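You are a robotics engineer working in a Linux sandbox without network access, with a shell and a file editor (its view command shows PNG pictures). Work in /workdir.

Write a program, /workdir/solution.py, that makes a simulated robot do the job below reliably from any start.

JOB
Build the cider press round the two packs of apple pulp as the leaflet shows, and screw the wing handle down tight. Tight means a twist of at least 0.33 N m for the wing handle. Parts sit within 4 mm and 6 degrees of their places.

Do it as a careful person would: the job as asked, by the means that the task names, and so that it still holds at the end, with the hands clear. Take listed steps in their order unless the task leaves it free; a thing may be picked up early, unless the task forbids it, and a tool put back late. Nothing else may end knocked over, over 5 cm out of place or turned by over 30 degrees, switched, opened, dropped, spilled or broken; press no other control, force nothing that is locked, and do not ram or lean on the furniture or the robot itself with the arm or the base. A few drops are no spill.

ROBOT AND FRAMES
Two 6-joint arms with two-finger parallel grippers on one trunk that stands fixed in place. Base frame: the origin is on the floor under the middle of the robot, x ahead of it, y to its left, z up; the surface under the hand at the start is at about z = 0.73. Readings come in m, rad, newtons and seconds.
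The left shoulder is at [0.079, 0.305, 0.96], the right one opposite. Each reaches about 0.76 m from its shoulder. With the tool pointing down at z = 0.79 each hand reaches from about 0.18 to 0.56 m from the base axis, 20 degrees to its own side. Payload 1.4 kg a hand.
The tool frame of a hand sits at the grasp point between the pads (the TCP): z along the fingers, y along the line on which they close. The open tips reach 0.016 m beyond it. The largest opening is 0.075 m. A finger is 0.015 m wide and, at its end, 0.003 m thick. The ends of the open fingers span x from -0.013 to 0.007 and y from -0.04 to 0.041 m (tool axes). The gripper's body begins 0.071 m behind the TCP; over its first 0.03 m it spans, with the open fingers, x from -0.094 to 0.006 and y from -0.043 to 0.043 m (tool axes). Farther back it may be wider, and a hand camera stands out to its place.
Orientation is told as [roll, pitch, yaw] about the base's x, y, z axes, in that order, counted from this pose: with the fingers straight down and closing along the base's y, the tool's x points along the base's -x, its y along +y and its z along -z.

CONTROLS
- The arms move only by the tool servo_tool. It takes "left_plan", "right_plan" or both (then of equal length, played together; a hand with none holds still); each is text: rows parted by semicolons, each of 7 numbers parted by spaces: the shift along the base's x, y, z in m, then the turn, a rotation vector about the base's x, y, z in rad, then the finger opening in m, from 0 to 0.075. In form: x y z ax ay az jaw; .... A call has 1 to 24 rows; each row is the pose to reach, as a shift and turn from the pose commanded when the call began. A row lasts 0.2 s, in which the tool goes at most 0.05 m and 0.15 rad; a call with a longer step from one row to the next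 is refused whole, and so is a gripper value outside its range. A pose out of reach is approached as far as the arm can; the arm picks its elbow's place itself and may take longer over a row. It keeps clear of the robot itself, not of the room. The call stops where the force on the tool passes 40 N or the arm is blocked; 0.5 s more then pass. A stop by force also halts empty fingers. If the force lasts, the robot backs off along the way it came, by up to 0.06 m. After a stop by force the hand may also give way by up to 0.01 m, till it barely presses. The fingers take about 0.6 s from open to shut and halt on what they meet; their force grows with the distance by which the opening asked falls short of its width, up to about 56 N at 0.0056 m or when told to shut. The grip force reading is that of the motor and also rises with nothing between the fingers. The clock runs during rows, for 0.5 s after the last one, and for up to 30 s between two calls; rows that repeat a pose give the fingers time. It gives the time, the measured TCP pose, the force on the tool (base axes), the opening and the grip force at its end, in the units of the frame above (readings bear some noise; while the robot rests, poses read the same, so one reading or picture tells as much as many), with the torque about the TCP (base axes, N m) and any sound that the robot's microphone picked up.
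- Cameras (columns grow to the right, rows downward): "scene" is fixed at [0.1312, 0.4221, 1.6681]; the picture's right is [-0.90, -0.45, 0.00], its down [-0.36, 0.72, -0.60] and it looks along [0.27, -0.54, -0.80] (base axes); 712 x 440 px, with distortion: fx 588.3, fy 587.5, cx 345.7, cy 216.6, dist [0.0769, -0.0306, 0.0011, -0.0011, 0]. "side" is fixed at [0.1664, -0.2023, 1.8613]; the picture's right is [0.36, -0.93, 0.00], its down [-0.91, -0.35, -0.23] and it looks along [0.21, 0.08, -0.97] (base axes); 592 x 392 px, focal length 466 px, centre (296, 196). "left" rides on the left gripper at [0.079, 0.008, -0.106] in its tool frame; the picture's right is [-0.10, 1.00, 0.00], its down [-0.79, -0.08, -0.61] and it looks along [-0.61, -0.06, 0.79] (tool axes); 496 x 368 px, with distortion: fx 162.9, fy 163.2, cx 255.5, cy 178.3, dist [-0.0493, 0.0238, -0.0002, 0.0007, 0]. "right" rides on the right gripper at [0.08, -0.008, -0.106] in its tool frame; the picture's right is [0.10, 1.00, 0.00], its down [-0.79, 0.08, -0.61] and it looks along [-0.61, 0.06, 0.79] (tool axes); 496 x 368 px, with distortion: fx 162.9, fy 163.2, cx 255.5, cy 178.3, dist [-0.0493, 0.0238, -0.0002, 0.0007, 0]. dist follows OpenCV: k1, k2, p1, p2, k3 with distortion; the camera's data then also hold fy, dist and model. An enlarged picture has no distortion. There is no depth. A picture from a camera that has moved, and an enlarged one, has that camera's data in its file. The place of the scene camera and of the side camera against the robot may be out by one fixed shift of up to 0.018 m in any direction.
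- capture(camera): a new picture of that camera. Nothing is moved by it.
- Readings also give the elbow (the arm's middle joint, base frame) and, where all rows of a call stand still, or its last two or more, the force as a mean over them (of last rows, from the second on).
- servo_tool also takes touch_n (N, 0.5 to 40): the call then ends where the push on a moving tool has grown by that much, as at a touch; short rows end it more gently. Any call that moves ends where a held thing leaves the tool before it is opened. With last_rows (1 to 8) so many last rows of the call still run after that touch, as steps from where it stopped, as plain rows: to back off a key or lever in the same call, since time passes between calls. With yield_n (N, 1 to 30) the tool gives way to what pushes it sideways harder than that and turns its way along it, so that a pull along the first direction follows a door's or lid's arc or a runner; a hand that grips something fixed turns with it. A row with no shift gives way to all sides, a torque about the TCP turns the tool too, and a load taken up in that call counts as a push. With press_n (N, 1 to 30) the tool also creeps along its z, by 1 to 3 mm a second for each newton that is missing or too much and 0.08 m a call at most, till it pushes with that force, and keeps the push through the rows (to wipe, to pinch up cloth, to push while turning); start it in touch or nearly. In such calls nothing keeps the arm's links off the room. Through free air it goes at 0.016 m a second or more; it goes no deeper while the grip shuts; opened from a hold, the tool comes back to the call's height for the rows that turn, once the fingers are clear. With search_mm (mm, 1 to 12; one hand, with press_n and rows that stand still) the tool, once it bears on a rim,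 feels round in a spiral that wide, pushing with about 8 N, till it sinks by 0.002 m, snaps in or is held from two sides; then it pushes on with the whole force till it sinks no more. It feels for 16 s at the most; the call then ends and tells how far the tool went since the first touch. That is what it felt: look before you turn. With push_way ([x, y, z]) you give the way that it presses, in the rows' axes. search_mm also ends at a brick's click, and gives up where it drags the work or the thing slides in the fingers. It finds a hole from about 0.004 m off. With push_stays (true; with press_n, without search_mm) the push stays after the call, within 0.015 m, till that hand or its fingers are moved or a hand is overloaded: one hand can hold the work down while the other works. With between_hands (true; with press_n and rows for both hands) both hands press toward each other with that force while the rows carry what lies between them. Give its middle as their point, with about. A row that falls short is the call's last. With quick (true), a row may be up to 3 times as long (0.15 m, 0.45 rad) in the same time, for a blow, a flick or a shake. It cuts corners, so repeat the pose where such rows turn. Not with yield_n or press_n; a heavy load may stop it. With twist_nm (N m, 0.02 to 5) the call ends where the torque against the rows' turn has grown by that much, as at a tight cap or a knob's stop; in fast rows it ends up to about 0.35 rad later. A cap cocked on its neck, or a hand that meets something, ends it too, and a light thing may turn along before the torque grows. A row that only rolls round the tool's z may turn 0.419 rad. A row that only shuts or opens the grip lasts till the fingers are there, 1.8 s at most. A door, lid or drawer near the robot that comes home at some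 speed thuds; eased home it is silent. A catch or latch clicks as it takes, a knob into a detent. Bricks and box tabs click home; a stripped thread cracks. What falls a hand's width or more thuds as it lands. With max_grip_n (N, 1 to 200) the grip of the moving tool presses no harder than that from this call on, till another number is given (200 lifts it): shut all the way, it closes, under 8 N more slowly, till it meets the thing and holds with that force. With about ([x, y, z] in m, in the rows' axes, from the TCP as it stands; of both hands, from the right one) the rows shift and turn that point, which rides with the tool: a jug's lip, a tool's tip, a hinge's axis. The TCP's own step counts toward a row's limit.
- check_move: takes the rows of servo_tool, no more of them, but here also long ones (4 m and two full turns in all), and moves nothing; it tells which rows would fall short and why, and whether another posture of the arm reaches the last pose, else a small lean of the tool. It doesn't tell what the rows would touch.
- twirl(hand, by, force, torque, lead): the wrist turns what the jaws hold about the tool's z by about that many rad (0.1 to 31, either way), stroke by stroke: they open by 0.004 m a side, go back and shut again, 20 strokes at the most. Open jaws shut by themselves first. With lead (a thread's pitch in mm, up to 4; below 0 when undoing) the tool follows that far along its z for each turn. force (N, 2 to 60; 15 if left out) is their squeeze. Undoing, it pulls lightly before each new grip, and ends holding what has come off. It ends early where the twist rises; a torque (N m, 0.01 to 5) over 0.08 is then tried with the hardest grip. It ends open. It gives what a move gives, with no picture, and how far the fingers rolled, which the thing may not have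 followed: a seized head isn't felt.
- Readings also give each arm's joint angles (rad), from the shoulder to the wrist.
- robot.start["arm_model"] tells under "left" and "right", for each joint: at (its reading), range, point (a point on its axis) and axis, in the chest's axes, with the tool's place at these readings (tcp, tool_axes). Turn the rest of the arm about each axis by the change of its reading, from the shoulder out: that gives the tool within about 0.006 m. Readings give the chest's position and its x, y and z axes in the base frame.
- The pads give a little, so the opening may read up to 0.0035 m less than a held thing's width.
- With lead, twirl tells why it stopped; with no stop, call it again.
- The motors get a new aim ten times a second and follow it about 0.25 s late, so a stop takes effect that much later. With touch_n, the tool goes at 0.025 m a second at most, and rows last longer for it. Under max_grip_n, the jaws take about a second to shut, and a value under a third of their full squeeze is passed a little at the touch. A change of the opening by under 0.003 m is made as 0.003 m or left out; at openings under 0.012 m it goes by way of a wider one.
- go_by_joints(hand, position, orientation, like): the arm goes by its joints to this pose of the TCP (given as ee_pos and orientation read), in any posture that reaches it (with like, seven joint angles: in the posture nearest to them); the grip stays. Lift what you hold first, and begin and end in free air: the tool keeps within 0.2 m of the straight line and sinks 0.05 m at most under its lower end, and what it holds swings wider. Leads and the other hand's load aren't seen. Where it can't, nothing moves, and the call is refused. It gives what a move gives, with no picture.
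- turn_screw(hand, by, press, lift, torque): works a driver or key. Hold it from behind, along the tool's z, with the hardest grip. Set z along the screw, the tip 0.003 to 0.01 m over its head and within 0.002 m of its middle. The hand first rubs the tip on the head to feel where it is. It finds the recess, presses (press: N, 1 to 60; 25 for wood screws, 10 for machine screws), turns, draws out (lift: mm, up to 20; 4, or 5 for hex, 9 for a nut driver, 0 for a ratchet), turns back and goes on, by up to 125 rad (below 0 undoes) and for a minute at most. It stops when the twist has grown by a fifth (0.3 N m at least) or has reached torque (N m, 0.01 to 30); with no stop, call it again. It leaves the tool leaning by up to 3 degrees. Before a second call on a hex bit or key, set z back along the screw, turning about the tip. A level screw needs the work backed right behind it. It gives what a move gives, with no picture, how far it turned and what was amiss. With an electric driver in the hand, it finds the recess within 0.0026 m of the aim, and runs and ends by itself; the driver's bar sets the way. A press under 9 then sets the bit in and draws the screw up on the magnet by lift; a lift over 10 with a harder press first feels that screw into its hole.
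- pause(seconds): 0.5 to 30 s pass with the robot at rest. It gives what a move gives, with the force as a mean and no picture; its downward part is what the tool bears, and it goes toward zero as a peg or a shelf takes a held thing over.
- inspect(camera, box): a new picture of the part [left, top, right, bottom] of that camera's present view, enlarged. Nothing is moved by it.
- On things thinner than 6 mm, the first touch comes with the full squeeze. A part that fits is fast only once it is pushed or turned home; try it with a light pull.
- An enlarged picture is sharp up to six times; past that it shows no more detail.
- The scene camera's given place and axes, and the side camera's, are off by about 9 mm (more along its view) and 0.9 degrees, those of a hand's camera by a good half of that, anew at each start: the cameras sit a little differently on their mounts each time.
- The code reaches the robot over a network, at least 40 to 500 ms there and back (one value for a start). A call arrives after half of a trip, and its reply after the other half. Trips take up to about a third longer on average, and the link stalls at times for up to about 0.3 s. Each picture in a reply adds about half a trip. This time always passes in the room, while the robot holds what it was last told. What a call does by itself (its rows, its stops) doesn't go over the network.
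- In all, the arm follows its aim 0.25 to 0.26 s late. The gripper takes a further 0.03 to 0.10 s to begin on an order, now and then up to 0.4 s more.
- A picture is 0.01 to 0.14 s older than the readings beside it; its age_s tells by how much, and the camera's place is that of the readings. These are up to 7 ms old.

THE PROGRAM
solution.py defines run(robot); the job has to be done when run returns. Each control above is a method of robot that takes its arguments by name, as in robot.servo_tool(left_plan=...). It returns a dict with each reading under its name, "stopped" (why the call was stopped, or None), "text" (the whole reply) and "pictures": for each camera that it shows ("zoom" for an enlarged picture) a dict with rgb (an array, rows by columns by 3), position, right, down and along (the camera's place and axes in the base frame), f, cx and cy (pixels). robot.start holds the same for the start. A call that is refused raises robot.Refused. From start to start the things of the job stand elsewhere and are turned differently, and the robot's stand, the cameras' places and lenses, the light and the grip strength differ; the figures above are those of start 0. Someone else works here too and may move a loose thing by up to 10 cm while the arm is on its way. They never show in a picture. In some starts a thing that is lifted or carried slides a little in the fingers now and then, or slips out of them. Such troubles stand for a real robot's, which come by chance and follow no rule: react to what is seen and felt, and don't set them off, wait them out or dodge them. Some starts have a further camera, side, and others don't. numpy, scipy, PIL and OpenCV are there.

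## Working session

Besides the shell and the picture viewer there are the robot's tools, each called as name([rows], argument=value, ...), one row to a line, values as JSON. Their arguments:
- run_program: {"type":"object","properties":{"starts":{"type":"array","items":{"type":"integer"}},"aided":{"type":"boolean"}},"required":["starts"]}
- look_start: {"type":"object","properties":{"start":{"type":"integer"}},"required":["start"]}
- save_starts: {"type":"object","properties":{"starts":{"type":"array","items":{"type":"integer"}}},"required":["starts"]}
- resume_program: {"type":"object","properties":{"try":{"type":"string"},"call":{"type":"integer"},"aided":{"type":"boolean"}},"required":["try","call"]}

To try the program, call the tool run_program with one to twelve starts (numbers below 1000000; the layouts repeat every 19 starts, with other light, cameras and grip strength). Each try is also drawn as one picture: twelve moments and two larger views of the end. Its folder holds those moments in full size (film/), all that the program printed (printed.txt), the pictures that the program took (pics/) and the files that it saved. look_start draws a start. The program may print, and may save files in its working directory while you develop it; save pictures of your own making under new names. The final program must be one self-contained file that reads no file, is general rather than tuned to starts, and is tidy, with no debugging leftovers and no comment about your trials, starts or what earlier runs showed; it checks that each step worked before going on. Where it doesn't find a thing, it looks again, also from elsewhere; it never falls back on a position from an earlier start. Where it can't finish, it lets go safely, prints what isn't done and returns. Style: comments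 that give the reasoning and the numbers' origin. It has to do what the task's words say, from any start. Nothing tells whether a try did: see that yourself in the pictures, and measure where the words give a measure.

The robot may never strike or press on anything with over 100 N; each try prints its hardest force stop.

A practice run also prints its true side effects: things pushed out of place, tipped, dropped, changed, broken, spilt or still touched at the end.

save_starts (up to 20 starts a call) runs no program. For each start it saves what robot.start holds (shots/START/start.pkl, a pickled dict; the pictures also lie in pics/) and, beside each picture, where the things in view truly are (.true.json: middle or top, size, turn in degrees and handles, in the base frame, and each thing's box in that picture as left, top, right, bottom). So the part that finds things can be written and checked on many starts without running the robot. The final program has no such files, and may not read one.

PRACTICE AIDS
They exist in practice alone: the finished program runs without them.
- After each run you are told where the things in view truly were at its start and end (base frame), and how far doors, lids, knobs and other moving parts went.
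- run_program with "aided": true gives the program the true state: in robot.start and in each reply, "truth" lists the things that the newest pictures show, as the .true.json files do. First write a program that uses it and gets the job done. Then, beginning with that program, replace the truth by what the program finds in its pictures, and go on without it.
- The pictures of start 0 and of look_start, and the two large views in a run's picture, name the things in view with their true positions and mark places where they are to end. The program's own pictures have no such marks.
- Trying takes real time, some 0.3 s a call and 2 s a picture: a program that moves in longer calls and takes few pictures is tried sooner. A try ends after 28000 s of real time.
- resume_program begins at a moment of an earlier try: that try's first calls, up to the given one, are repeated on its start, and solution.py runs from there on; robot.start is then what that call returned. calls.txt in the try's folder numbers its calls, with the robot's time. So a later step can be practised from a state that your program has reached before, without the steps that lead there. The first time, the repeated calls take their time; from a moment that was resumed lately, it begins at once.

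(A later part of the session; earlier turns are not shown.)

```bash
cd /workdir && cat src/e_parts.py src/j_route.py
```

```text
# --------------------------------------------------------------------- parts
# All sizes are in metres and come from fitting these outlines to close pictures
# of the parts. Each part's frame has z up as it is fitted in the press, with its
# origin in the bottom face; round parts, packs and plates have it on their axis.
TABLE_Z, BOARD = 0.73, 0.008
SLOT_R, SLOT_TOP, PAN_FLOOR, SPINDLE_TOP, RAIL_H = 0.0616, 0.047, 0.030, 0.2155, 0.0223
STAVE = np.array([0.011, 0.042, 0.115])
PACK_R, PACK_FLAT, PACK_H = 0.0482, 0.0082, 0.094
HOOP_LIP, HOOP_H, PLATE_H, BLOCK_H, COLLAR_H, WING_H = 0.015, 0.0173, 0.037, 0.024, 0.014, 0.030
PITCH = 0.003    # of the spindle's thread, which is right-handed
GROOVES = (np.arange(4) - 1.5) * 0.055 + 0.0325
RACK_PLACES = [(x, y, BOARD) for x in GROOVES for y in (-0.045, 0.045)]


def pan_shape():
    """The spindle is the z axis, the spout points along -x and the rib runs along y."""
    s = Shape(0.003)
    s.arc(0.1006, 0.0447, 1, -1, 0.001)
    s.cylinder(0.107, 0.0275, 0.0447, 0.001, hollow=slab(PAN_FLOOR, 1, 0.1006))
    s.cylinder(0.0059, PAN_FLOOR, SPINDLE_TOP - 0.004, edges="v")
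    s.cylinder(0.0042, SPINDLE_TOP - 0.004, SPINDLE_TOP, edges="t")
    for k in range(8):
        a = (k + 0.5) * math.pi / 4
        slot = s.walls(oblong(0.0563, 0.067, -0.0211, 0.0211, a), PAN_FLOOR, SLOT_TOP + 1e-5, 0.0006, -1, "t")
        s.prism(oblong(0.0526, 0.072, -0.0246, 0.0246, a), PAN_FLOOR, SLOT_TOP, 0.0006, "t", slot)
    for a in (0, math.pi):
        s.prism(oblong(-0.0044, 0.0044, 0.007, 0.052, a), PAN_FLOOR, 0.0405, 0.0008, "t")
    gutter = s.walls(oblong(-0.14, -0.1, -0.012, 0.012), 0.026, 0.04, 0.0008, -1, "")
    s.prism(oblong(-0.1317, -0.1, -0.0157, 0.0157), 0.022, 0.038, 0.0008, "tbv", gutter)
    for k in range(4):
        a = (k + 0.5) * math.pi / 2
        s.cylinder(0.0135, 0, 0.029, 0, "b", centre=(0.0993 * math.cos(a), 0.0993 * math.sin(a)))
    return s.done()


def box_shape(x0, x1, y0, y1, z0, z1, bevel=0.0, step=0.002):
    s = Shape(step)
    s.prism(oblong(x0, x1, y0, y1), z0, z1, bevel)
    return s.done()


def stave_shape():
    """Both ends are chamfered all round."""
    s, (thick, wide, tall) = Shape(), STAVE * [0.5, 0.5, 1]
    rings = ((0.0016, 0), (0, 0.0032), (0, tall - 0.0032), (0.0016, tall))
    s.loft([np.c_[oblong(cut - thick, thick - cut, cut - wide, wide - cut), [z] * 4] for cut, z in rings], crease=0.3)
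    return s.done()


def pack_shape():
    s = Shape(0.003)
    rings = ((0.0025, 0), (0, 0.008), (0, PACK_H - 0.008), (0.0025, PACK_H))
    s.loft([bow(PACK_R - inset, PACK_FLAT + inset, z, 10) for inset, z in rings])
    return s.done()


def hoop_shape():
    """A skirt that goes round the staves, a lip that rests on them, and two tabs."""
    s = Shape(0.003)
    s.arc(0.0762, 0, -1)
    s.arc(0.0736, HOOP_H, 1)
    s.cylinder(0.0759, 0, HOOP_H, 0.002, "v", slab(-1, 1, 0.0715))
    s.cylinder(0.0736, HOOP_LIP, HOOP_H, 0, "", s.bore(0.0548, HOOP_LIP, HOOP_H, 0.0003))
    for a in (0, math.pi):
        s.prism(oblong(-0.0157, 0.0157, 0.0632, 0.0675, a), HOOP_H, 0.0412, 0.0012)
    return s.done()


def plate_shape():
    s = Shape()
    s.loft([bow(0.0514, 0.0077, z, 12) for z in (0, 0.013)], 0.0003)
    s.prism(oblong(0.0203, 0.036, -0.0299, 0.0299), 0.013, PLATE_H, 0.001)
    return s.done()


def block_shape():
    s = Shape()
    s.prism(oblong(-0.046, 0.046, -0.018, 0.018), 0, BLOCK_H, 0.0003, hollow=s.bore(0.0069, 0, BLOCK_H))
    return s.done()


def collar_shape():
    s = Shape()
    s.cylinder(0.019, 0, COLLAR_H, 0.0007, hollow=s.bore(0.0066, 0, COLLAR_H, 0.0007))
    return s.done()


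def wing_shape():
    s = Shape()
    s.cylinder(0.015, 0, WING_H, 0.0007, hollow=s.bore(0.0061, 0, WING_H, 0.0005))
    for a in (0, math.pi):
        s.prism(oblong(-0.0055, 0.0055, 0.012, 0.0485, a), 0.013, WING_H, 0.0025)
    return s.done()


def board_shape(grooves=(), staves=()):
    """A board, with grooves across x, and with staves that stand in them."""
    s = Shape(0.004)
    s.prism(oblong(-0.15, 0.15, -0.115, 0.115), 0, BOARD, 0.0005)
    for x, side in itertools.product(grooves, (-0.0109, 0.0109)):
        s.prism(oblong(x + side - 0.0046, x + side + 0.0046, -0.0795, 0.0795), BOARD, BOARD + RAIL_H, 0.0005, "tv")
    for x, y, z in staves:
        s.prism(oblong(-0.0055, 0.0055, -0.021, 0.021) + [x, y], z, z + STAVE[2], 0.0015, "tv")
    return s.done()


def leaflet_shape():
    """An A3 card that leans back along x by 31 degrees, with its prop behind it."""
    s = Shape(0.012)
    s.loft([[[0.15, y, 0], [0, y, 0], [0.153, y, 0.2546]] for y in (-0.21, 0.21)])
    s.edges[s.edges[:, 0] > 0.601 * s.edges[:, 2] + 0.001, 14] = 2
    return s.done()


def finger_shape(sides, opening=0.0):
    """The fingers on the given sides (+1, -1) of the tool's y axis."""
    s = Shape()
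    # In mm: z, then x of the back and of the front, then the thickness.
    layers = [(-57, -90, 10, 22), (-45, -86, 9.4, 17.8), (-35, -60, 8.7, 14.3), (-24, -37.8, 7.9, 10.3),
              (-12, -27.7, 7, 6.7), (9, -12.1, 5.5, 4.2), (16, -6, 5, 3.2)]
    for side in sides:
        rings = [np.c_[oblong(back, front, *sorted(side * (np.array([0.5, thick]) + 500 * opening))), [z] * 4] / 1000
                 for z, back, front, thick in layers]
        for pair in zip(rings, rings[1:]):
            s.loft(pair)
    # No edge shows where two layers meet, and near its root the finger is only roughly of this shape.
    x, z, level = s.edges[:, 0], s.edges[:, 2], np.abs(s.edges[:, 5]) < 0.01
    s.edges[(level & (z < 0.015)) | (z < -0.045) | ((z < -0.024) & (x < 0)), 14] = 2
    return s.done()


def palm_shape():
    """The gripper's body and motor, in the tool's frame."""
    s = Shape(0.006)
    s.prism(oblong(-0.092, 0.008, -0.044, 0.044), -0.084, -0.057)
    s.cylinder(0.030, -0.2, -0.084, centre=(-TOOL_OFF, 0))
    return s.done()


def stalk_shape():
    """The hand's camera on its stalk, in the tool's frame."""
    s = Shape(0.006)
    s.prism(oblong(-0.02, 0.066, -0.016, 0.016), -0.125, -0.1)
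    s.prism(oblong(0.064, 0.101, -0.024, 0.024), -0.131, -0.092)
    return s.done()


FINGERS, PALM, STALK = {side: finger_shape([side]) for side in (1, -1)}, palm_shape(), stalk_shape()
# Boxes round the upper arm, the forearm and the wrist, each with the joint whose frame it rides in.
LIMBS = [(1, box_shape(-0.035, 0.035, -0.045, 0.045, 0.04, UPPER + 0.04, step=0.015)),
         (2, box_shape(-0.04, FORE + 0.035, -0.04, 0.04, 0.015, FORE_UP + 0.035, step=0.015)),
         (3, box_shape(-0.04, 0.08, -0.036, 0.036, -WRIST - 0.035, 0.035, step=0.012))]

HAND_HULL = np.vstack([shape.points[ConvexHull(shape.points).vertices] for shape in (PALM, STALK)])
SHOULDER = Shape(0.01)
SHOULDER.cylinder(0.058, -0.085, 0.04, centre=(0.01, 0))
SHOULDER.done()
# The palm, the camera and the limbs are known less well than the fingers, and count as that much larger.
MARGINS = {FINGERS[1]: 0.0, FINGERS[-1]: 0.0, PALM: 0.002, STALK: 0.003, **{shape: 0.006 for _, shape in LIMBS}}


def hand_bodies(tool, opening):
    """Shapes and poses of the two fingers, the palm and the camera."""
    across = tool[..., :3, 1] * np.asarray(opening)[..., None] / 2
    return [(FINGERS[side], shifted(tool, side * across)) for side in FINGERS] + [(PALM, tool), (STALK, tool)]


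def pinches(points, axis, width, cost=0.0, step=7.5):
    """Grips at `points` that close along `axis`, which is level or upright, coming from every direction round it."""
    grips = []
    for point in np.array(points, float).reshape(-1, 3) / 1000:
        for angle in np.arange(-180, 180, step) * DEG:
            along = rot(np.multiply(axis, angle)) @ ([1, 0, 0] if axis[2] else -UP)
            # The middle of a pad's flat end lies 6 mm beyond the TCP.
            grips.append((pose(np.c_[np.cross(axis, along), axis, along], point - 0.006 * along), width / 1000, cost))
    return grips


class Kind:
    """A sort of part: its shape, the turns that leave it looking the same, and the ways to hold it.

    `rough` is how closely its outline follows the model, and `flips` tells if it is the same upside down.
    """

    def __init__(self, name, shape, symmetry=1, grips=(), rough=0.0003, flips=False):
        self.name, self.shape, self.rough = name, shape, rough
        self.turns = self.alike = np.array([pose(rz(2 * math.pi * k / symmetry)) for k in range(symmetry)])
        if flips:
            self.alike = np.vstack([self.turns, self.turns @ turned(np.eye(4), [math.pi, 0, 0], shape.middle * UP)])
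        if grips:
            tools, widths, costs = map(np.array, zip(*grips))
            gaps = [clearance(body, poses, shape, np.eye(4), 0.003) for body, poses in hand_bodies(tools, widths + 0.006)]
            free = np.min(gaps, 0) > 0.0015
            self.tools, self.widths, self.costs = tools[free], widths[free], costs[free]

    def mistrust(self, tool):
        """Make a grip that has failed, and those within 20 degrees of it, dearer."""
        self.costs[(self.tools[:, :3, :3] * tool[:3, :3]).sum((1, 2)) > 1 + 2 * math.cos(20 * DEG)] += 0.3


def part_kinds():
    """Points are in mm in the part's frame; a grip costs more the less firmly it holds."""
    x, y = np.eye(3)[:2]
    stave, pack, hoop, plate, block, collar, wing = ([] for _ in range(7))
    for z, cost in ((111, 1.0), (106, 0.4), (98, 0.1), (85, 0.1), (65, 0.2), (48, 0.3)):
        stave += pinches([0, 0, z], y, 42, cost + 0.3) + pinches([0, 0, z], x, 11, cost)
        stave += pinches([[0, -12, z], [0, 12, z]], x, 11, cost + 0.3, 15)
    hoop += pinches([0, 65.4, 32], y, 5.3) + pinches([0, 65.4, 32], -y, 5.3)
    for sign in (1, -1):
        for off, width, cost in ((0, 40, 0), (10, 39.7, 0.1), (17, 38.5, 0.4), (23, 37, 1.0)):
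            for side in {off, -off}:
                pack += pinches([[8.2 + width / 2, side, z] for z in (84, 74, 55)], sign * x, width, cost)
        # The higher a plate is held, the less it has to drop inside the hoop.
        for (off, cost), (z, extra) in itertools.product(((0, 0), (11, 0.2), (21, 0.5)), ((28, 0), (33, 0.1), (39, 0.8))):
            plate += pinches([[28.15, side, z] for side in {off, -off}], sign * x, 15.7, cost + extra)
            plate += pinches([28.15, 0, z], sign * y, 59.8, 0.2 + extra) * (off == 0)
    for off, cost in ((0, 0), (14, 0.2), (28, 0.6)):
        block += pinches([[side, 0, 15] for side in {off, -off}], y, 36, cost)
    for z, cost in ((10, 0), (12, 0.2), (14, 0.6)):
        collar += pinches([0, 0, z], y, 38, cost)
    for a in range(-40, 41, 10):
        wing += pinches([0, 0, 16], rz(a * DEG) @ x, 30, abs(a) / 50) + pinches([0, 0, 22], rz(a * DEG) @ x, 30, 0.2 + abs(a) / 50)
    wing += pinches([[0, 30, 22], [0, -30, 22]], x, 11, 0.5)
    # The rest are for parts that have fallen over. What lies flat leaves room only for the very fingertips.
    stave += pinches([[side, 0, z] for side in (-9, -6, 6, 9) for z in (105, 88, 65)], y, 42, 1.2, 10)
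    stave += pinches([[0, side, z] for side in (-17, 17) for z in (105, 88, 65)], x, 11, 1.2, 10)
    for sign in (1, -1):
        block += pinches([[side, up, 12] for side in (-24, 24) for up in (-8, 8)], sign * UP, 24, 1.2, 15)
        collar += pinches([[0, 17, 7], [0, -17, 7]], sign * UP, 14, 1.2, 15)
        for out in (rz(a * DEG) @ x for a in range(-60, 61, 20)):
            hoop += pinches(64.2 * out + 15 * UP, sign * out, 23.5, 2.5, 10)
        wing += pinches([[up, side, 21.5] for side in (-32, 32) for up in (-3, 3)], sign * UP, 17, 1.2)
        # On its round side a pack leaves room under its edge only, so the tips take it aslant to the flat side.
        for slant, side in itertools.product((22, 30), (1, -1)):
            across = rz(side * slant * DEG) @ x
            middle = [39.5, side * 27.6, 0] - 15.65 / across[0] * across + 10 * side * np.cross(UP, across)
            pack += pinches([middle + z * UP for z in (60, 74)], sign * across, 31.3 / across[0] + 1, slant / 15)
    return {kind.name: kind for kind in (
        Kind("pan", pan_shape()), Kind("leaflet", leaflet_shape(), rough=0.002),
        Kind("board", board_shape(), rough=0.0006), Kind("rack", board_shape(GROOVES), rough=0.0006),
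        Kind("full rack", board_shape(GROOVES, RACK_PLACES), rough=0.0008),
        Kind("stave", stave_shape(), 2, stave, flips=True), Kind("pack", pack_shape(), 1, pack, 0.0015, flips=True),
        Kind("hoop", hoop_shape(), 2, hoop), Kind("plate", plate_shape(), 1, plate),
        Kind("block", block_shape(), 2, block, flips=True), Kind("collar", collar_shape(), 24, collar, flips=True),
        Kind("wing", wing_shape(), 2, wing))}


# ------------------------------------------------------------ moving the arms
LEVERS = np.array([0.5, 0.5, 0.4, 0.28, 0.22, 0.14])    # how far the hand moves, at most, for a rad of each joint


def route(cell, arm, goal, margin=0.014):
    """A path of joint angles to `goal` that keeps `margin` from everything, or what its ends allow; None if none is found.

    It is the shortest way over a roadmap whose legs are only checked when they are wanted.
    """
    obstacles, rng = cell.obstacles(arm), np.random.default_rng(2)

    def gaps(q):
        return arm.room(q, arm.opening, obstacles, margin + 0.001, arm.held and (arm.held.shape, arm.held.local))

    def length(i, j):
        return norm((nodes[i] - nodes[j]) * LEVERS)

    def clear(i, j):
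        s = np.linspace(0, 1, 2 + int(length(i, j) / 0.008))
        need = np.full(len(s), margin)
        for end, k, away in ((0, i, s), (1, j, 1 - s)):
            if k == end:
                # The gap has to grow from what it is at the ends, and the faster while things seem to overlap.
                least, way = end_gaps[end] - 0.0015, away * length(i, j)
                need = np.minimum(need, np.maximum(least + 4 * margin * way, np.minimum(0, least + 0.25 * way)))
        q = nodes[i] + np.outer(s, nodes[j] - nodes[i])
        return all((gaps(q[k::3]) >= need[k::3]).all() for k in range(min(3, len(s))))

    nodes = [arm.q, goal]
    end_gaps, checked = gaps(np.array(nodes)), {}
    lifted = np.array([shifted(arm.tool_at(q), shift) for q in nodes for shift in
                       [(-back, 0, up) for up in (0.02, 0.05, 0.085, 0.125) for back in (0, 0.04)]])
    q, reserve = arm.solve(lifted)
    nodes += list(q[reserve > 0.02])
    for scatter in (0.0, 0.15, 0.3, 0.5, 0.5):
        if scatter:
            pairs = np.array(nodes)[rng.integers(len(nodes), size=(2, 60))]
            q = pairs[0] + rng.random((60, 1)) * (pairs[1] - pairs[0]) + scatter * rng.normal(size=(60, 6))
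            q = q[arm.solve(arm.tool_at(q))[1] > 0.1]
            q = q[np.abs(arm.solve(arm.tool_at(q))[0] - q).max(1) < 1e-6]
            nodes += list(q[gaps(q) >= margin][:20]) if len(q) else []
        for _ in range(80):
            queue, reached, path = [(0.0, [0])], set(), None
            while queue and path is None:
                cost, way = heapq.heappop(queue)
                if way[-1] == 1:
                    path = way
                elif way[-1] not in reached:
                    reached.add(way[-1])
                    for k in set(range(len(nodes))) - reached:
                        if checked.get((way[-1], k), True):
                            heapq.heappush(queue, (cost + length(way[-1], k) + 0.01, way + [k]))
            if path is None:
                break
            for leg in zip(path, path[1:]):
                if leg not in checked:
                    checked[leg] = clear(*leg)
                if not checked[leg]:
                    break
            else:
                return [nodes[i] + s * (nodes[j] - nodes[i]) for i, j in zip(path, path[1:])
                        for s in np.linspace(0, 1, 2 + int(length(i, j) / 0.02))[1:]]
    return None


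def travel(cell, arm, T):
    """Take the tool to the pose T, round whatever is in the way."""
    q, reserve = arm.solve(T)
    for margin in (0.014, 0.008, 0.004) if reserve > 0 else ():
        if path := route(cell, arm, q, margin):
            return arm.follow(path, margin / 0.014)
    raise Trouble(f"no free way for the {arm.hand} arm")


def good_postures(arm, merit):
    """Joint angles with the hand well over the table, best first by merit(q, frames); drawn at random and refined."""
    rng = np.random.default_rng(3)
    low, high = np.array([-1.3, -1.0, -1.0, -2.0, -1.15, -1.8]), np.array([1.3, 1.4, 1.2, -0.2, 1.15, 1.8])
    q, kept, merits = rng.uniform(low, high, (20000, 6)), np.zeros((0, 6)), np.zeros(0)
    for scatter in (0.2, 0.1, 0):
        frames = arm.stand @ links(arm.hand, q)
        back, reserve = arm.solve(frames[:, 6])
        up = (frames[:, 6, 2, 3] > TABLE_Z + 0.13) & (frames[:, 6, 0, 3] > 0.1)
        up &= (reserve > 0.12) & (np.abs(back - q).max(1) < 1e-6)
        kept, merits = np.vstack([kept, q[up]]), np.r_[merits, merit(q[up], frames[up])]
        best = np.argsort(-merits)[:1500]
        kept, merits = kept[best], merits[best]
        q = np.clip(np.repeat(kept[:150], 20, 0) + scatter * rng.normal(size=(3000, 6)), low, high)
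    return kept


def take_posture(cell, arm, postures, shun=()):
    """Go to the first of the postures that has room, also from the bodies in `shun`, and a way to it."""
    margins = itertools.chain((0.014, 0.014, 0.008), itertools.repeat(0.004, 12))
    for batch in np.array_split(postures, 30):
        roomy = arm.room(batch, 0.075, cell.obstacles(arm) + list(shun), 0.035) >= 0.035
        for q, margin in zip(batch[roomy][:2], margins):
            with contextlib.suppress(Trouble):
                if path := route(cell, arm, q, margin):
                    return arm.follow(path, margin / 0.014)
    raise Trouble(f"no free place for the {arm.hand} arm")


def sight(camera, frames, pts):
    """For each posture, how finely a hand's camera sees level ground at the points (0: not at all), and its places."""
    eyes = frames[:, 6] @ camera.local
    rays = pts - eyes[:, None, :3, 3]
    in_tool, ranges = rays @ frames[:, 6, :3, :3], np.linalg.norm(rays, axis=2)
    # As the camera sees them, the fingers begin 30 degrees off the tool's z.
    free = camera.lens.inside(camera.lens.project(rays @ eyes[:, :3, :3]), 8) & (-in_tool[..., 0] < 0.55 * in_tool[..., 2])
    steep = np.maximum(-rays[..., 2] / ranges, 0)
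    near = max(0.18, 0.6 * norm(np.ptp(pts, axis=0)))
    return free * np.sqrt(steep * near / np.maximum(ranges, near)), eyes[:, :3, 3]


def shadow(cell, frames, pts):
    """For each posture, the share of the fixed cameras' rays to the points that the arm cuts."""
    joints = frames[..., :3, 3][:, [1, 2, 3, 5, 6]]
    knots = np.concatenate([joints, (joints[:, 1:] + joints[:, :-1]) / 2], 1)
    cut = []
    for eye in [camera.T[:3, 3] for camera in cell.cameras.values() if camera.parent is None]:
        rays = (pts - eye) / np.linalg.norm(pts - eye, axis=1, keepdims=True)
        aside = ((knots - eye) ** 2).sum(2)[..., None] - ((knots - eye) @ rays.T) ** 2
        cut.append((aside.min(1) < 0.08 ** 2).mean(1))
    return np.mean(cut, 0)


def vantage(cell, arm, pts, before):
    """Take a hand's camera to where it sees the points well, in another way than in the postures `before`."""
    def merit(q, frames):
        seen, eyes = sight(cell.cameras[arm.hand], frames, pts)
        merits = seen.mean(1) * (seen > 0).mean(1)
        for old in [arm.q] + before[-6:]:
            eye = (arm.tool_at(old) @ cell.cameras[arm.hand].local)[:3, 3]
            merits *= 1 - np.exp(-((eyes - eye) ** 2).sum(1) / 0.16 ** 2 - ((q - old) ** 2).sum(1) / 3.0 ** 2)
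        return merits

    take_posture(cell, arm, good_postures(arm, merit))
    before.append(arm.q)


def park(cell, arm, pts, shun=()):
    """Get an arm out of the way of the work at the points and of the fixed cameras, with its own camera on them."""
    middle = pts.mean(0)

    def merit(q, frames):
        hand = frames[:, 5:, :3, 3]
        away = np.linalg.norm((hand - middle)[..., :2], axis=2).min(1)
        aside = (SIDE[arm.hand] * (hand[..., 1] - middle[1])).min(1)
        near = np.maximum(0.3 - away, 0) + np.maximum(0.25 - aside, 0)
        return sight(cell.cameras[arm.hand], frames, pts)[0].mean(1) - 2 * shadow(cell, frames, pts) - 10 * near

    take_posture(cell, arm, good_postures(arm, merit), shun)
```

```bash
cd /workdir && cat src/l_plan.py src/l_tip.py
```

```text
# ------------------------------------------------------------------ planning
STRETCH = 0.25    # rad of reserve; with less, the arm is so nearly stretched that it pushes hard for a small error


class Seat:
    """Where a part belongs, as a pose in the pan's frame.

    `entry` is the height over that pose at which the part meets what guides it,
    and `drops` are the heights from which it may be let go.
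    """

    def __init__(self, name, z, entry, drops, yaw=0.0, out=0.0):
        self.name, self.entry, self.drops = name, entry, drops
        self.local = pose(rz(yaw), rz(yaw) @ [out, 0, z])
        # It arrives over its place, and a little farther out if it has to stand beside something.
        self.aside = 0.012 * self.local[:3, 0] * (name in ("pack", "stave", "plate"))
        self.rise = 0.014 + (SPINDLE_TOP - z if name == "hoop" else entry)


def leaflet_steps():
    """The seats of the leaflet's steps 2 to 8. Heights follow from stacking the parts on the pan's floor."""
    walls, hoop, plates = SLOT_TOP - PAN_FLOOR, PAN_FLOOR + STAVE[2] - HOOP_LIP, PAN_FLOOR + PACK_H
    block = plates + PLATE_H
    collar = block + BLOCK_H
    return [[Seat("pack", PAN_FLOOR, walls, [0.001, 0.005], a) for a in (0, math.pi)],
            [Seat("stave", PAN_FLOOR, walls, [0.001, 0.005, 0.009], (k + 0.5) * math.pi / 4, SLOT_R) for k in range(8)],
            [Seat("hoop", hoop, HOOP_LIP, [0.001, 0.005])],
            [Seat("plate", plates, hoop + HOOP_H - plates, [0.001, 0.004, 0.007, 0.012], a) for a in (0, math.pi)],
            [Seat("block", block, SPINDLE_TOP - block, [0.001, 0.008, 0.016])],
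            [Seat("collar", collar, SPINDLE_TOP - collar, [0.001, 0.008, 0.016])],
            [Seat("wing", SPINDLE_TOP - 0.005, 0.005, [0.0])]]


def tightness(gaps):
    """The cost of passing that close to something; the hands are known to about a millimetre."""
    return np.where(gaps > 0.001, 2 * (1 - gaps / 0.008) ** 2, np.inf)


class Station:
    """A place where a part is taken or left, and what each arm's grips cost there.

    The part has the pose `local` in `base` (None: the base frame), or any of its
    `turns` from there. It comes and goes by way of the shift `lift`, and may be
    let go from the heights `drops`; at the height `entry` it meets what guides it. At
    first only the arm's reach is reckoned with; `examine` then tells what the obstacles leave.
    """

    def __init__(self, thing, base, local, obstacles, lift, drops=(0.0,), tolls=0.0, turns=None, entry=0.0, seat=None):
        self.thing, self.base, self.local, self.entry, self.seat = thing, base, local, entry, seat
        self.obstacles, self.lift, self.drops = obstacles, lift, drops
        self.turns = thing.kind.turns if turns is None else turns
        self.tolls = np.broadcast_to(tolls, len(self.turns))
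        self.tools, self.widths, self.tables, self.ways = thing.kind.tools, thing.kind.widths, {}, {}

    def as_held(self, arm):
        """The call of an arm that has the part in its fingers already; None if that grip won't do here."""
        station = copy.copy(self)
        station.tools, station.widths = inv(self.thing.local)[None], np.array([arm.opening + 0.001])
        station.tables, station.ways = {}, {}
        station.examine(arm)
        return Call(station, arm, 0) if np.isfinite(station.costs(arm)[0]) else None

    @property
    def T(self):
        return self.base.T @ self.local if self.base else self.local

    def table(self, arm):
        """The costs [turn, grip]."""
        if arm not in self.tables:
            tools = (self.T @ self.turns)[:, None] @ self.tools
            reserve = np.minimum(arm.solve(tools)[1], arm.solve(shifted(tools, self.lift))[1])
            lowest = (tools[..., 2, :3] @ HAND_HULL.T).min(2) + tools[..., 2, 3] + self.drops[-1]
            reserve[(tools[..., 2, 2] > 0.3) | (lowest < TABLE_Z + 0.004)] = 0
            costs = 2 * np.maximum(1 - reserve / 0.35, 0) ** 2 + 20 * np.maximum(0.15 - reserve, 0) + self.tolls[:, None]
            self.tables[arm] = np.where(reserve > 0.05, costs, np.inf)
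        return self.tables[arm]

    def costs(self, arm):
        # The obstacles are likely to add something.
        return self.table(arm).min(0) + 0.4 * (arm not in self.ways)

    def examine(self, arm):
        """Find for each grip the best opening, height of release and way off, and what they cost."""
        table = self.table(arm)
        turn, grip = np.nonzero(np.isfinite(table))
        tools, widths = self.T @ self.turns[turn] @ self.tools[grip], self.widths[grip]

        def cost_of(rows, shifts, openings, part_stays=True):
            costs, parts = np.zeros(len(rows)), self.T @ self.turns[turn[rows]]
            for shift in shifts:
                q, reserve = arm.solve(shifted(tools[rows], shift))
                costs[reserve < 0.03] = np.inf
                if (left := np.isfinite(costs)).any():
                    gaps = arm.room(q[left], openings[left], self.obstacles, 0.008)
                    for shape, poses in hand_bodies(arm.tool_at(q[left]), openings[left]) * part_stays:
                        gaps = np.minimum(gaps, clearance(shape, poses, self.thing.shape, parts[left], 0.008))
                    costs[left] = np.maximum(costs[left], tightness(gaps))
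            return costs

        best, drop, opening = np.full(len(grip), np.inf), np.zeros(len(grip)), widths.copy()
        rows = np.arange(len(grip))
        rows = rows[np.isfinite(cost_of(rows, [self.drops[-1] * UP], widths + 0.007))]
        for height, (spare, extra) in itertools.product(self.drops, ((0.022, 0), (0.013, 0.1), (0.007, 0.2))):
            todo = rows[best[rows] > extra + 60 * height]
            wide = np.minimum(widths[todo] + spare, 0.075)
            costs = cost_of(todo, [height * UP], wide) + extra + 60 * height
            better = costs < best[todo]
            best[todo[better]], drop[todo[better]], opening[todo[better]] = costs[better], height, wide[better]
        best[rows] += 0.5 * cost_of(rows, [self.lift[2] * UP / 2, self.lift], widths[rows], False)
        # Open fingers come and go along themselves, or from above.
        passage, off = np.full(len(grip), np.inf), np.zeros((len(grip), 3))
        for extra, way in ((0, -0.05 * tools[:, :3, 2]), (0.15, np.tile(0.045 * UP, (len(grip), 1)))):
            todo = np.nonzero(np.isfinite(best) & (passage > extra))[0]
            low = drop[todo, None] * UP
            costs = 0.5 * cost_of(todo, [low + s * way[todo] for s in (0.25, 0.55, 1)], opening[todo]) + extra
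            better = todo[costs < passage[todo]]
            passage[todo], off[better] = np.minimum(costs, passage[todo]), way[better]
        table[turn, grip] += best + passage
        self.ways[arm] = {key: way for key, *way in zip(zip(turn, grip), drop, opening, off)}


def screwed(T, axis, angles):
    """The pose or poses T, turned down the thread round the point `axis` by each of the angles."""
    return np.array([shifted(turned(np.eye(4), -a * UP, axis), -PITCH * a / (2 * math.pi) * UP) @ T for a in angles])


class Thread(Station):
    """A place of the wing handle on the spindle; a grip is the better the farther the arm can follow it round."""

    def table(self, arm):
        if arm not in self.tables:
            table, tools = super().table(arm), (self.T @ self.turns)[:, None] @ self.tools
            free = arm.solve(screwed(tools, self.T[:3, 3], np.arange(0, 91, 15) * DEG))[1] > STRETCH
            table += np.tensordot([3, 2, 1, 0.5, 0.4, 0.2, 0.2], 1 - np.cumprod(free, 0), 1)
        return self.tables[arm]


class Call:
    """An arm's call at a station with one of the part's grips."""

    def __init__(self, station, arm, grip):
        turn = station.table(arm)[:, grip].argmin()
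        self.station, self.arm, self.turn = station, arm, station.turns[turn]
        self.grip, self.width, self.cost = station.tools[grip], station.widths[grip], station.costs(arm)[grip]
        self.drop, self.opening, self.off = station.ways[arm][turn, grip]

    @property
    def T(self):
        """The part's pose."""
        return self.station.T @ self.turn

    def tool(self, shift):
        """The tool's pose with the part, as it is held, at `shift` from its place."""
        return shifted(self.T, shift) @ inv(self.station.thing.local)

    def height(self):
        return self.station.thing.middle[2] - apply(self.T, self.station.thing.shape.middle)[2]

    def postures(self):
        """The arm's postures at the station, lifted from it, and clear of it."""
        return self.arm.solve(shifted(self.T @ self.grip, [np.zeros(3), self.station.lift, self.off, self.off + 0.05 * UP]))[0]


def lift_of(cell, thing, T):
    """The shift that frees a part at the pose T: from the ground, from a groove or slot, or from the spindle."""
    place = apply(inv(cell.pan.T), T[:3, 3])
    if thing.name in ("hoop", "block", "collar", "wing") and norm(place[:2]) < 0.05:
        return UP * max(0.025, SPINDLE_TOP + 0.014 - place[2])
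    return UP * (0.04 if thing.name == "stave" else 0.025)


def fallen(thing):
    return tilt_of(thing.T) > 35 * DEG


def way_out(cell, thing):
    """The shift that frees a part where it is: straight up, unless something lies over it."""
    ways = np.array([lift_of(cell, thing, thing.T)] + [rz(a * DEG) @ [0.06, 0, z] for z in (0.04, 0.012) for a in range(0, 360, 20)])
    poses = shifted(thing.T, ways[:, None] * np.linspace(0.15, 1, 7)[:, None]).reshape(-1, 4, 4)
    gaps = room([(thing.shape, poses)], cell.obstacles(skip=[thing]), 0.005).reshape(len(ways), -1)
    return ways[0 if gaps[0].min() > -0.002 else np.argmax(3 * gaps.min(1) + gaps[:, -1])]


def source(cell, thing):
    """The station at which a thing now is; of one that has fallen over, either end may come out on top."""
    turns, lift = (thing.kind.alike, way_out(cell, thing)) if fallen(thing) else (None, lift_of(cell, thing, thing.T))
    return Station(thing, thing, np.eye(4), cell.obstacles(skip=[thing]), lift, turns=turns)


def goal(cell, thing, seat, obstacles, leeway=False):
    lift = seat.rise * UP + cell.pan.T[:3, :3] @ seat.aside
    sort, turns, tolls = Station, None, 0.0
    if seat.name == "wing":
        sort, turns = Thread, cell.kinds["collar"].turns
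    if seat.name == "pack" and leeway:
        # The play round a pack allows a small turn and lean, which bring the wrist 2 cm nearer.
        leans = [(0, 0), (0, 3.5), (0, -3.5), (2, 3.5), (2, -3.5)]
        turns = np.array([turned(np.eye(4), [0, -lean * DEG, yaw * DEG], [0.025, 0, 0.06]) for lean, yaw in leans])
        tolls = [0, 1, 1, 1.5, 1.5]
    return sort(thing, cell.pan, seat.local, obstacles, lift, seat.drops, tolls, turns, seat.entry, seat)


def level_places(cell, kind, up, span):
    """Poses, each with its base, in which a part rests wholly on a board, or on the table between the boards."""
    shape, rest, places = kind.shape, resting(kind.shape, up), []
    corners = np.vstack([apply(board.T, board.shape.corners)[:, :2] for board in cell.boards()])
    spots = level_grid((cell.front(), corners[:, 1].min()), corners.max(0), 0.015).reshape(-1, 2)
    for yaw in np.arange(0, span, 30):
        T = shifted(pose(rz(yaw * DEG)) @ rest, np.c_[spots, np.full(len(spots), TABLE_Z)])
        feet = apply(T, shape.points[apply(rest, shape.points)[:, 2] < 0.004])
        beyond = [(np.abs(apply(inv(board.T), feet))[..., :2] - board.shape.high[:2]).max(2) for board in cell.boards()]
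        places.append((cell.pan, T[(np.min(beyond, (0, 2)) > 0.01) & (feet[..., 0].min(1) > cell.front() + 0.025)]))
        for board, out in zip(cell.boards(), beyond):
            # The wide hoop stands firmly even with a part of it over the edge.
            on = shifted(T[out.max(1) < (0.03 if kind.name == "hoop" else -0.003)], (board.T[2, 3] + BOARD - TABLE_Z) * UP)
            places.append((board, on[clearance(shape, shifted(on, 0.012 * UP), board.shape, board.T, 0.01) >= 0.01]))
    return places


def rests(cell, thing, obstacles, up=None, drops=(0.001,), toll=1.2):
    """Stations at which a part may be left on level ground with its direction `up` upward, or else upright as it came."""
    grooved, up = up is None and thing.name == "stave", UP if up is None else up
    turns = thing.kind.alike[up @ thing.kind.alike[:, :3, :3] @ up > 0.999]
    if grooved:
        rack = cell.rack()
        places = [(rack, shifted(rack.T, [rack.T[:3, :3] @ [x, y, BOARD] for y in (-0.055, -0.02, 0.02, 0.055)])) for x in GROOVES]
    else:
        places = level_places(cell, thing.kind, up, 360 / len(turns))
    ground = [t.shape for t in cell.boards()] + [cell.fixtures[0][0]]
    stations, loose = [], [(shape, T) for shape, T in obstacles if shape not in ground]
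    for base, poses in places:
        gaps = room([(thing.shape, poses)], loose, 0.03) if len(poses) else np.zeros(0)
        # The roomiest ones, some way apart.
        while len(gaps) and gaps.max() > 0.01:
            T = poses[gaps.argmax()]
            lift = lift_of(cell, thing, T)
            stations.append(Station(thing, base, inv(base.T) @ T, obstacles, lift, drops, toll, turns, RAIL_H * grooved))
            gaps[np.linalg.norm(poses[:, :3, 3] - T[:3, 3], axis=1) < (0.02 if grooved else 0.06)] = 0
    return stations


def cheapest(arms, starts, between, ends, stops):
    """The cheapest way from one of `starts` to one of `ends`, by up to `stops` of the stations `between`.

    Returns its cost and its legs (station, station, arm, grip).
    """
    grips = starts[0].thing.kind.costs
    reached, best = [(0.0, [], station) for station in starts], (np.inf, [])
    for _ in range(stops + 1):
        onward = {}
        for arm in arms:
            leaving = np.array([cost + station.costs(arm) for cost, _, station in reached])
            first, held = leaving.argmin(0), leaving.min(0) + grips
            for station in between + ends:
                costs = held + station.costs(arm)
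                grip = costs.argmin()
                if costs[grip] < onward.get(station, (np.inf,))[0]:
                    _, legs, before = reached[first[grip]]
                    onward[station] = costs[grip], legs + [(before, station, arm, grip)]
        best = min([best] + [onward[end] for end in ends if end in onward], key=lambda way: way[0])
        if not (reached := [(*onward[station], station) for station in between if station in onward]):
            break
    return best


def best_way(cell, things, seat):
    """The cost and the legs of the best way to bring one of the things to a seat."""
    arms, best = list(cell.arms.values()), (np.inf, [])
    # Unless it is settled which of them goes, each stays in the way.
    obstacles = cell.obstacles(skip=things * (len(things) == 1))
    starts = [source(cell, thing) for thing in things]
    for stops in (0, 2):
        ends = [goal(cell, things[0], seat, obstacles, leeway=stops > 0)]
        between = rests(cell, things[0], obstacles) if stops else []
        if stops and len(things) == 1 and fallen(things[0]):
            # It may first have to be laid down again, turned another way.
            up = things[0].T[2, :3]
            between += rests(cell, things[0], obstacles, np.sign(up) * (np.abs(up) == np.abs(up).max()), (0.002, 0.007))
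            if things[0].name == "stave":
                # The wrist can't always roll far enough for a groove; on its end alone a stave falls if it leans by 4 degrees.
                between += rests(cell, things[0], obstacles, UP, (0.0,), 3.0)
        for _ in range(120):
            cost, legs = cheapest(arms, starts, between, ends, stops)
            unsure = [(station, arm) for *stations, arm, _ in legs for station in stations if arm not in station.ways]
            if not unsure:
                best = cost, legs
                break
            station, arm = min(unsure, key=lambda one: one[0] in between)
            station.examine(arm)
        # Setting down costs more than this.
        if best[0] < 3.5:
            break
    return best


def plan(cell, things, seat, begun):
    """The next leg, as two calls, on the way of one of the things to a seat; None if there is none.

    What lies in the seat has to go first. What is `begun` or has been dropped goes first if it can; else the others make room for it.
    """
    entering = shifted(cell.pan.T @ seat.local, np.outer([0, seat.rise], UP))
    things = [t for t in things if clearance(t.shape, entering, t.shape, t.T, 0.001).min() < 0] or things
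    things = [t for t in things if not on_flat_side(t)]
    urgent = [t for t in things if t is begun or (t.name == "stave" and fallen(t))]
    others = [t for t in things if t not in urgent]
    for groups in ([[t] for t in urgent], [others] * (len(others) > 1), [[t] for t in others]):
        _, legs = min((best_way(cell, group, seat) for group in groups), key=lambda way: way[0], default=(0, []))
        if legs:
            first, second, arm, grip = legs[0]
            second.thing = first.thing
            return Call(first, arm, grip), Call(second, arm, grip)
    return None


def stave_order(cell, seats):
    """The last stave must go where there is room between all the others, and so on backward."""
    stave = next(t for t in cell.things if t.name == "stave" and not t.fitted)
    order, left = [], list(seats)
    while left:
        costs = []
        for seat in left:
            others = [(stave.shape, cell.pan.T @ other.local) for other in left if other is not seat]
            station = goal(cell, stave, seat, cell.obstacles() + others)
            for arm in cell.arms.values():
                station.examine(arm)
            costs.append(min((station.costs(arm) + stave.kind.costs).min() for arm in cell.arms.values()))
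        easy = [left[k] for k in np.argsort(costs) if costs[k] <= min(costs) + 0.5]
        order, left = easy[::-1] + order, [seat for seat in left if seat not in easy]
    return order


# --------------------------------------------------- a pack on its flat side
def on_flat_side(thing):
    return thing.name == "pack" and thing.T[2, 0] > 0.8


class Righting:
    """A way to stand up a pack that lies on its flat side, where it is too wide to grip and no finger gets under it.

    The shut fingers bear on one end. A first push takes the pack up to a board's edge and swings it round
    the corner that touches, till it is square to the edge. A second one tips it over the edge onto the board.
    `edge` is a frame on the board's upper edge with x pointing inward; `end` is the pack's z at the end that leads.
    """

    HEIGHT = 0.028    # of the fingertip over the flat side; the higher, the less it relies on friction
    # N toward the pivot, which gives the friction (a board slides at about 4), and along the way (half the weight).
    PRESS, DRAG = 3.5, 1.5

    def __init__(self, pack, board, edge, end):
        self.pack, self.board, self.edge = pack, board, edge
        self.spot = np.array([PACK_FLAT + self.HEIGHT, 0, PACK_H - end])
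        self.heading = pack.T[:3, :3] @ unit([0, 0, end - self.spot[2]])
        ahead, aside, _ = self.heading @ edge[:3, :3]
        self.skew = math.atan2(aside, ahead)
        corners = apply(pack.T, [[PACK_FLAT + BOARD, side * 0.045, end] for side in (1, -1)])
        depths = apply(inv(edge), corners)[:, 0]
        self.run = -depths.max() / max(ahead, 0.1)
        corner = corners[depths.argmax()] + self.run * self.heading
        up_to = shifted(pack.T, np.outer(np.linspace(0, 1, 4), self.run * self.heading))
        round_to = [turned(up_to[-1], -a * UP, corner) for a in np.linspace(0, self.skew, 7)]
        over = [turned(round_to[-1], a * DEG * edge[:3, 1], edge[:3, 3]) for a in range(0, 91, 6)]
        self.course = np.array([*up_to, *round_to, *over])
        self.square = abs(self.skew) < 4 * DEG and self.run < 0.005
        # The pack's poses in the push that is due, and the point about which it turns.
        self.poses = self.course[11:] if self.square else self.course[:11]
        self.pivot = apply(over[0], [PACK_FLAT + BOARD, 0, end]) if self.square else corner

    def tip(self, R):
        """The foremost place on the end of the shut fingers, for a tool that is turned as R."""
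        return np.r_[np.clip(4 * self.heading @ R, -1, 1)[:2] * [0.005, 0.003], 0.016]

    def tools(self, R):
        """The tool's poses: before the push, all through it, and after it."""
        tools = shifted(pose(R, -R @ self.tip(R)), apply(self.poses, self.spot[None])[:, 0])
        outward = (self.poses[[0, -1], :3, 2]) * (1 if self.spot[2] else -1)
        return np.array([shifted(tools[0], 0.012 * outward[0]), *tools, shifted(tools[-1], 0.02 * outward[1])])

    def push(self, arm, R):
        """Give the push step by step, so that the force has time to build up."""
        tip, tools = self.tip(R), self.tools(R)[1:-1]
        spots, extra, sink = apply(tools, tip[None])[:, 0], 0.0, 0.0
        # Once the pack is over its pivot, its weight no longer holds it back.
        drags = self.DRAG * np.cos(np.linspace(0, math.pi / 2, len(spots)) * self.square)
        for tool, spot, along, drag in zip(tools, spots, map(unit, np.gradient(spots, axis=0)), drags):
            inward = unit(self.pivot - spot)
            # Bearing down more steeply it may press harder, but from about 8 N on the soft wrist would buckle.
            press = self.PRESS / max(norm(inward[:2]), 0.65) * inward
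            for _ in range(3):
                arm.move([arm.aim_for(shifted(tool, sink * inward), press + (drag + extra) * along, tip)], 0.006)
                # The tip follows a pack that sinks, and pushes harder on one that lags: about 25 mm take a newton.
                miss = (apply(arm.T, tip) - spot) * self.square
                sink, extra = np.clip(miss @ inward, -0.006, 0.008), np.clip(extra - 40 * miss @ along, -1, 1.5)
                if miss @ along > -0.005:
                    break


def best_righting(cell, pack):
    """The best way to stand a pack up at any edge of a board, with the arm and the turn of its tool."""
    obstacles, choices = cell.obstacles(skip=[pack]), []
    for board, side, end in itertools.product(cell.boards(), range(4), (0, PACK_H)):
        facing = rz(side * math.pi / 2)
        half_depth, half_length, _ = np.abs(board.shape.high @ facing)
        way = Righting(pack, board, board.T @ pose(facing, facing @ [-half_depth, 0, BOARD]), end)
        along = apply(inv(way.edge) @ way.course[-1], pack.shape.middle)[1]
        if (abs(way.skew) > 60 * DEG or not -0.015 < way.run < 0.1 or abs(along) > half_length - 0.02
                or room([(pack.shape, shifted(way.course, 0.01 * UP))], obstacles, 0.002).min() < -0.003):
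            continue
        for arm, lean, aside, roll in itertools.product(cell.arms.values(), (0, 12, 25, 40), (0, -15, 15, -30, 30), range(0, 360, 15)):
            R = rz(yaw_of(way.edge) + way.skew / 2) @ ry(-lean * DEG) @ rx(aside * DEG) @ rz(roll * DEG) @ TOOL_DOWN
            tools = way.tools(R)
            q, reserve = arm.solve(np.vstack([tools, shifted(tools[:1], 0.03 * UP)]))
            if reserve.min() > 0.1 and room(hand_bodies(tools[1:2], np.zeros(1)), [(pack.shape, pack.T)], 0.002)[0] > -0.002:
                cost = tightness(arm.room(q[::2], 0, obstacles, 0.008).min()) + 2 * max(0, 1 - reserve.min() / 0.5) ** 2
                choices.append((cost + abs(way.skew) + 20 * way.run + (abs(aside) + abs(lean - 25)) / 150, way, arm, R))
    cost, *best = min(choices, key=lambda choice: choice[0], default=[np.inf])
    if cost == np.inf:
        raise Trouble("a pack lies on its flat side where it can't be stood up")
    return best
```

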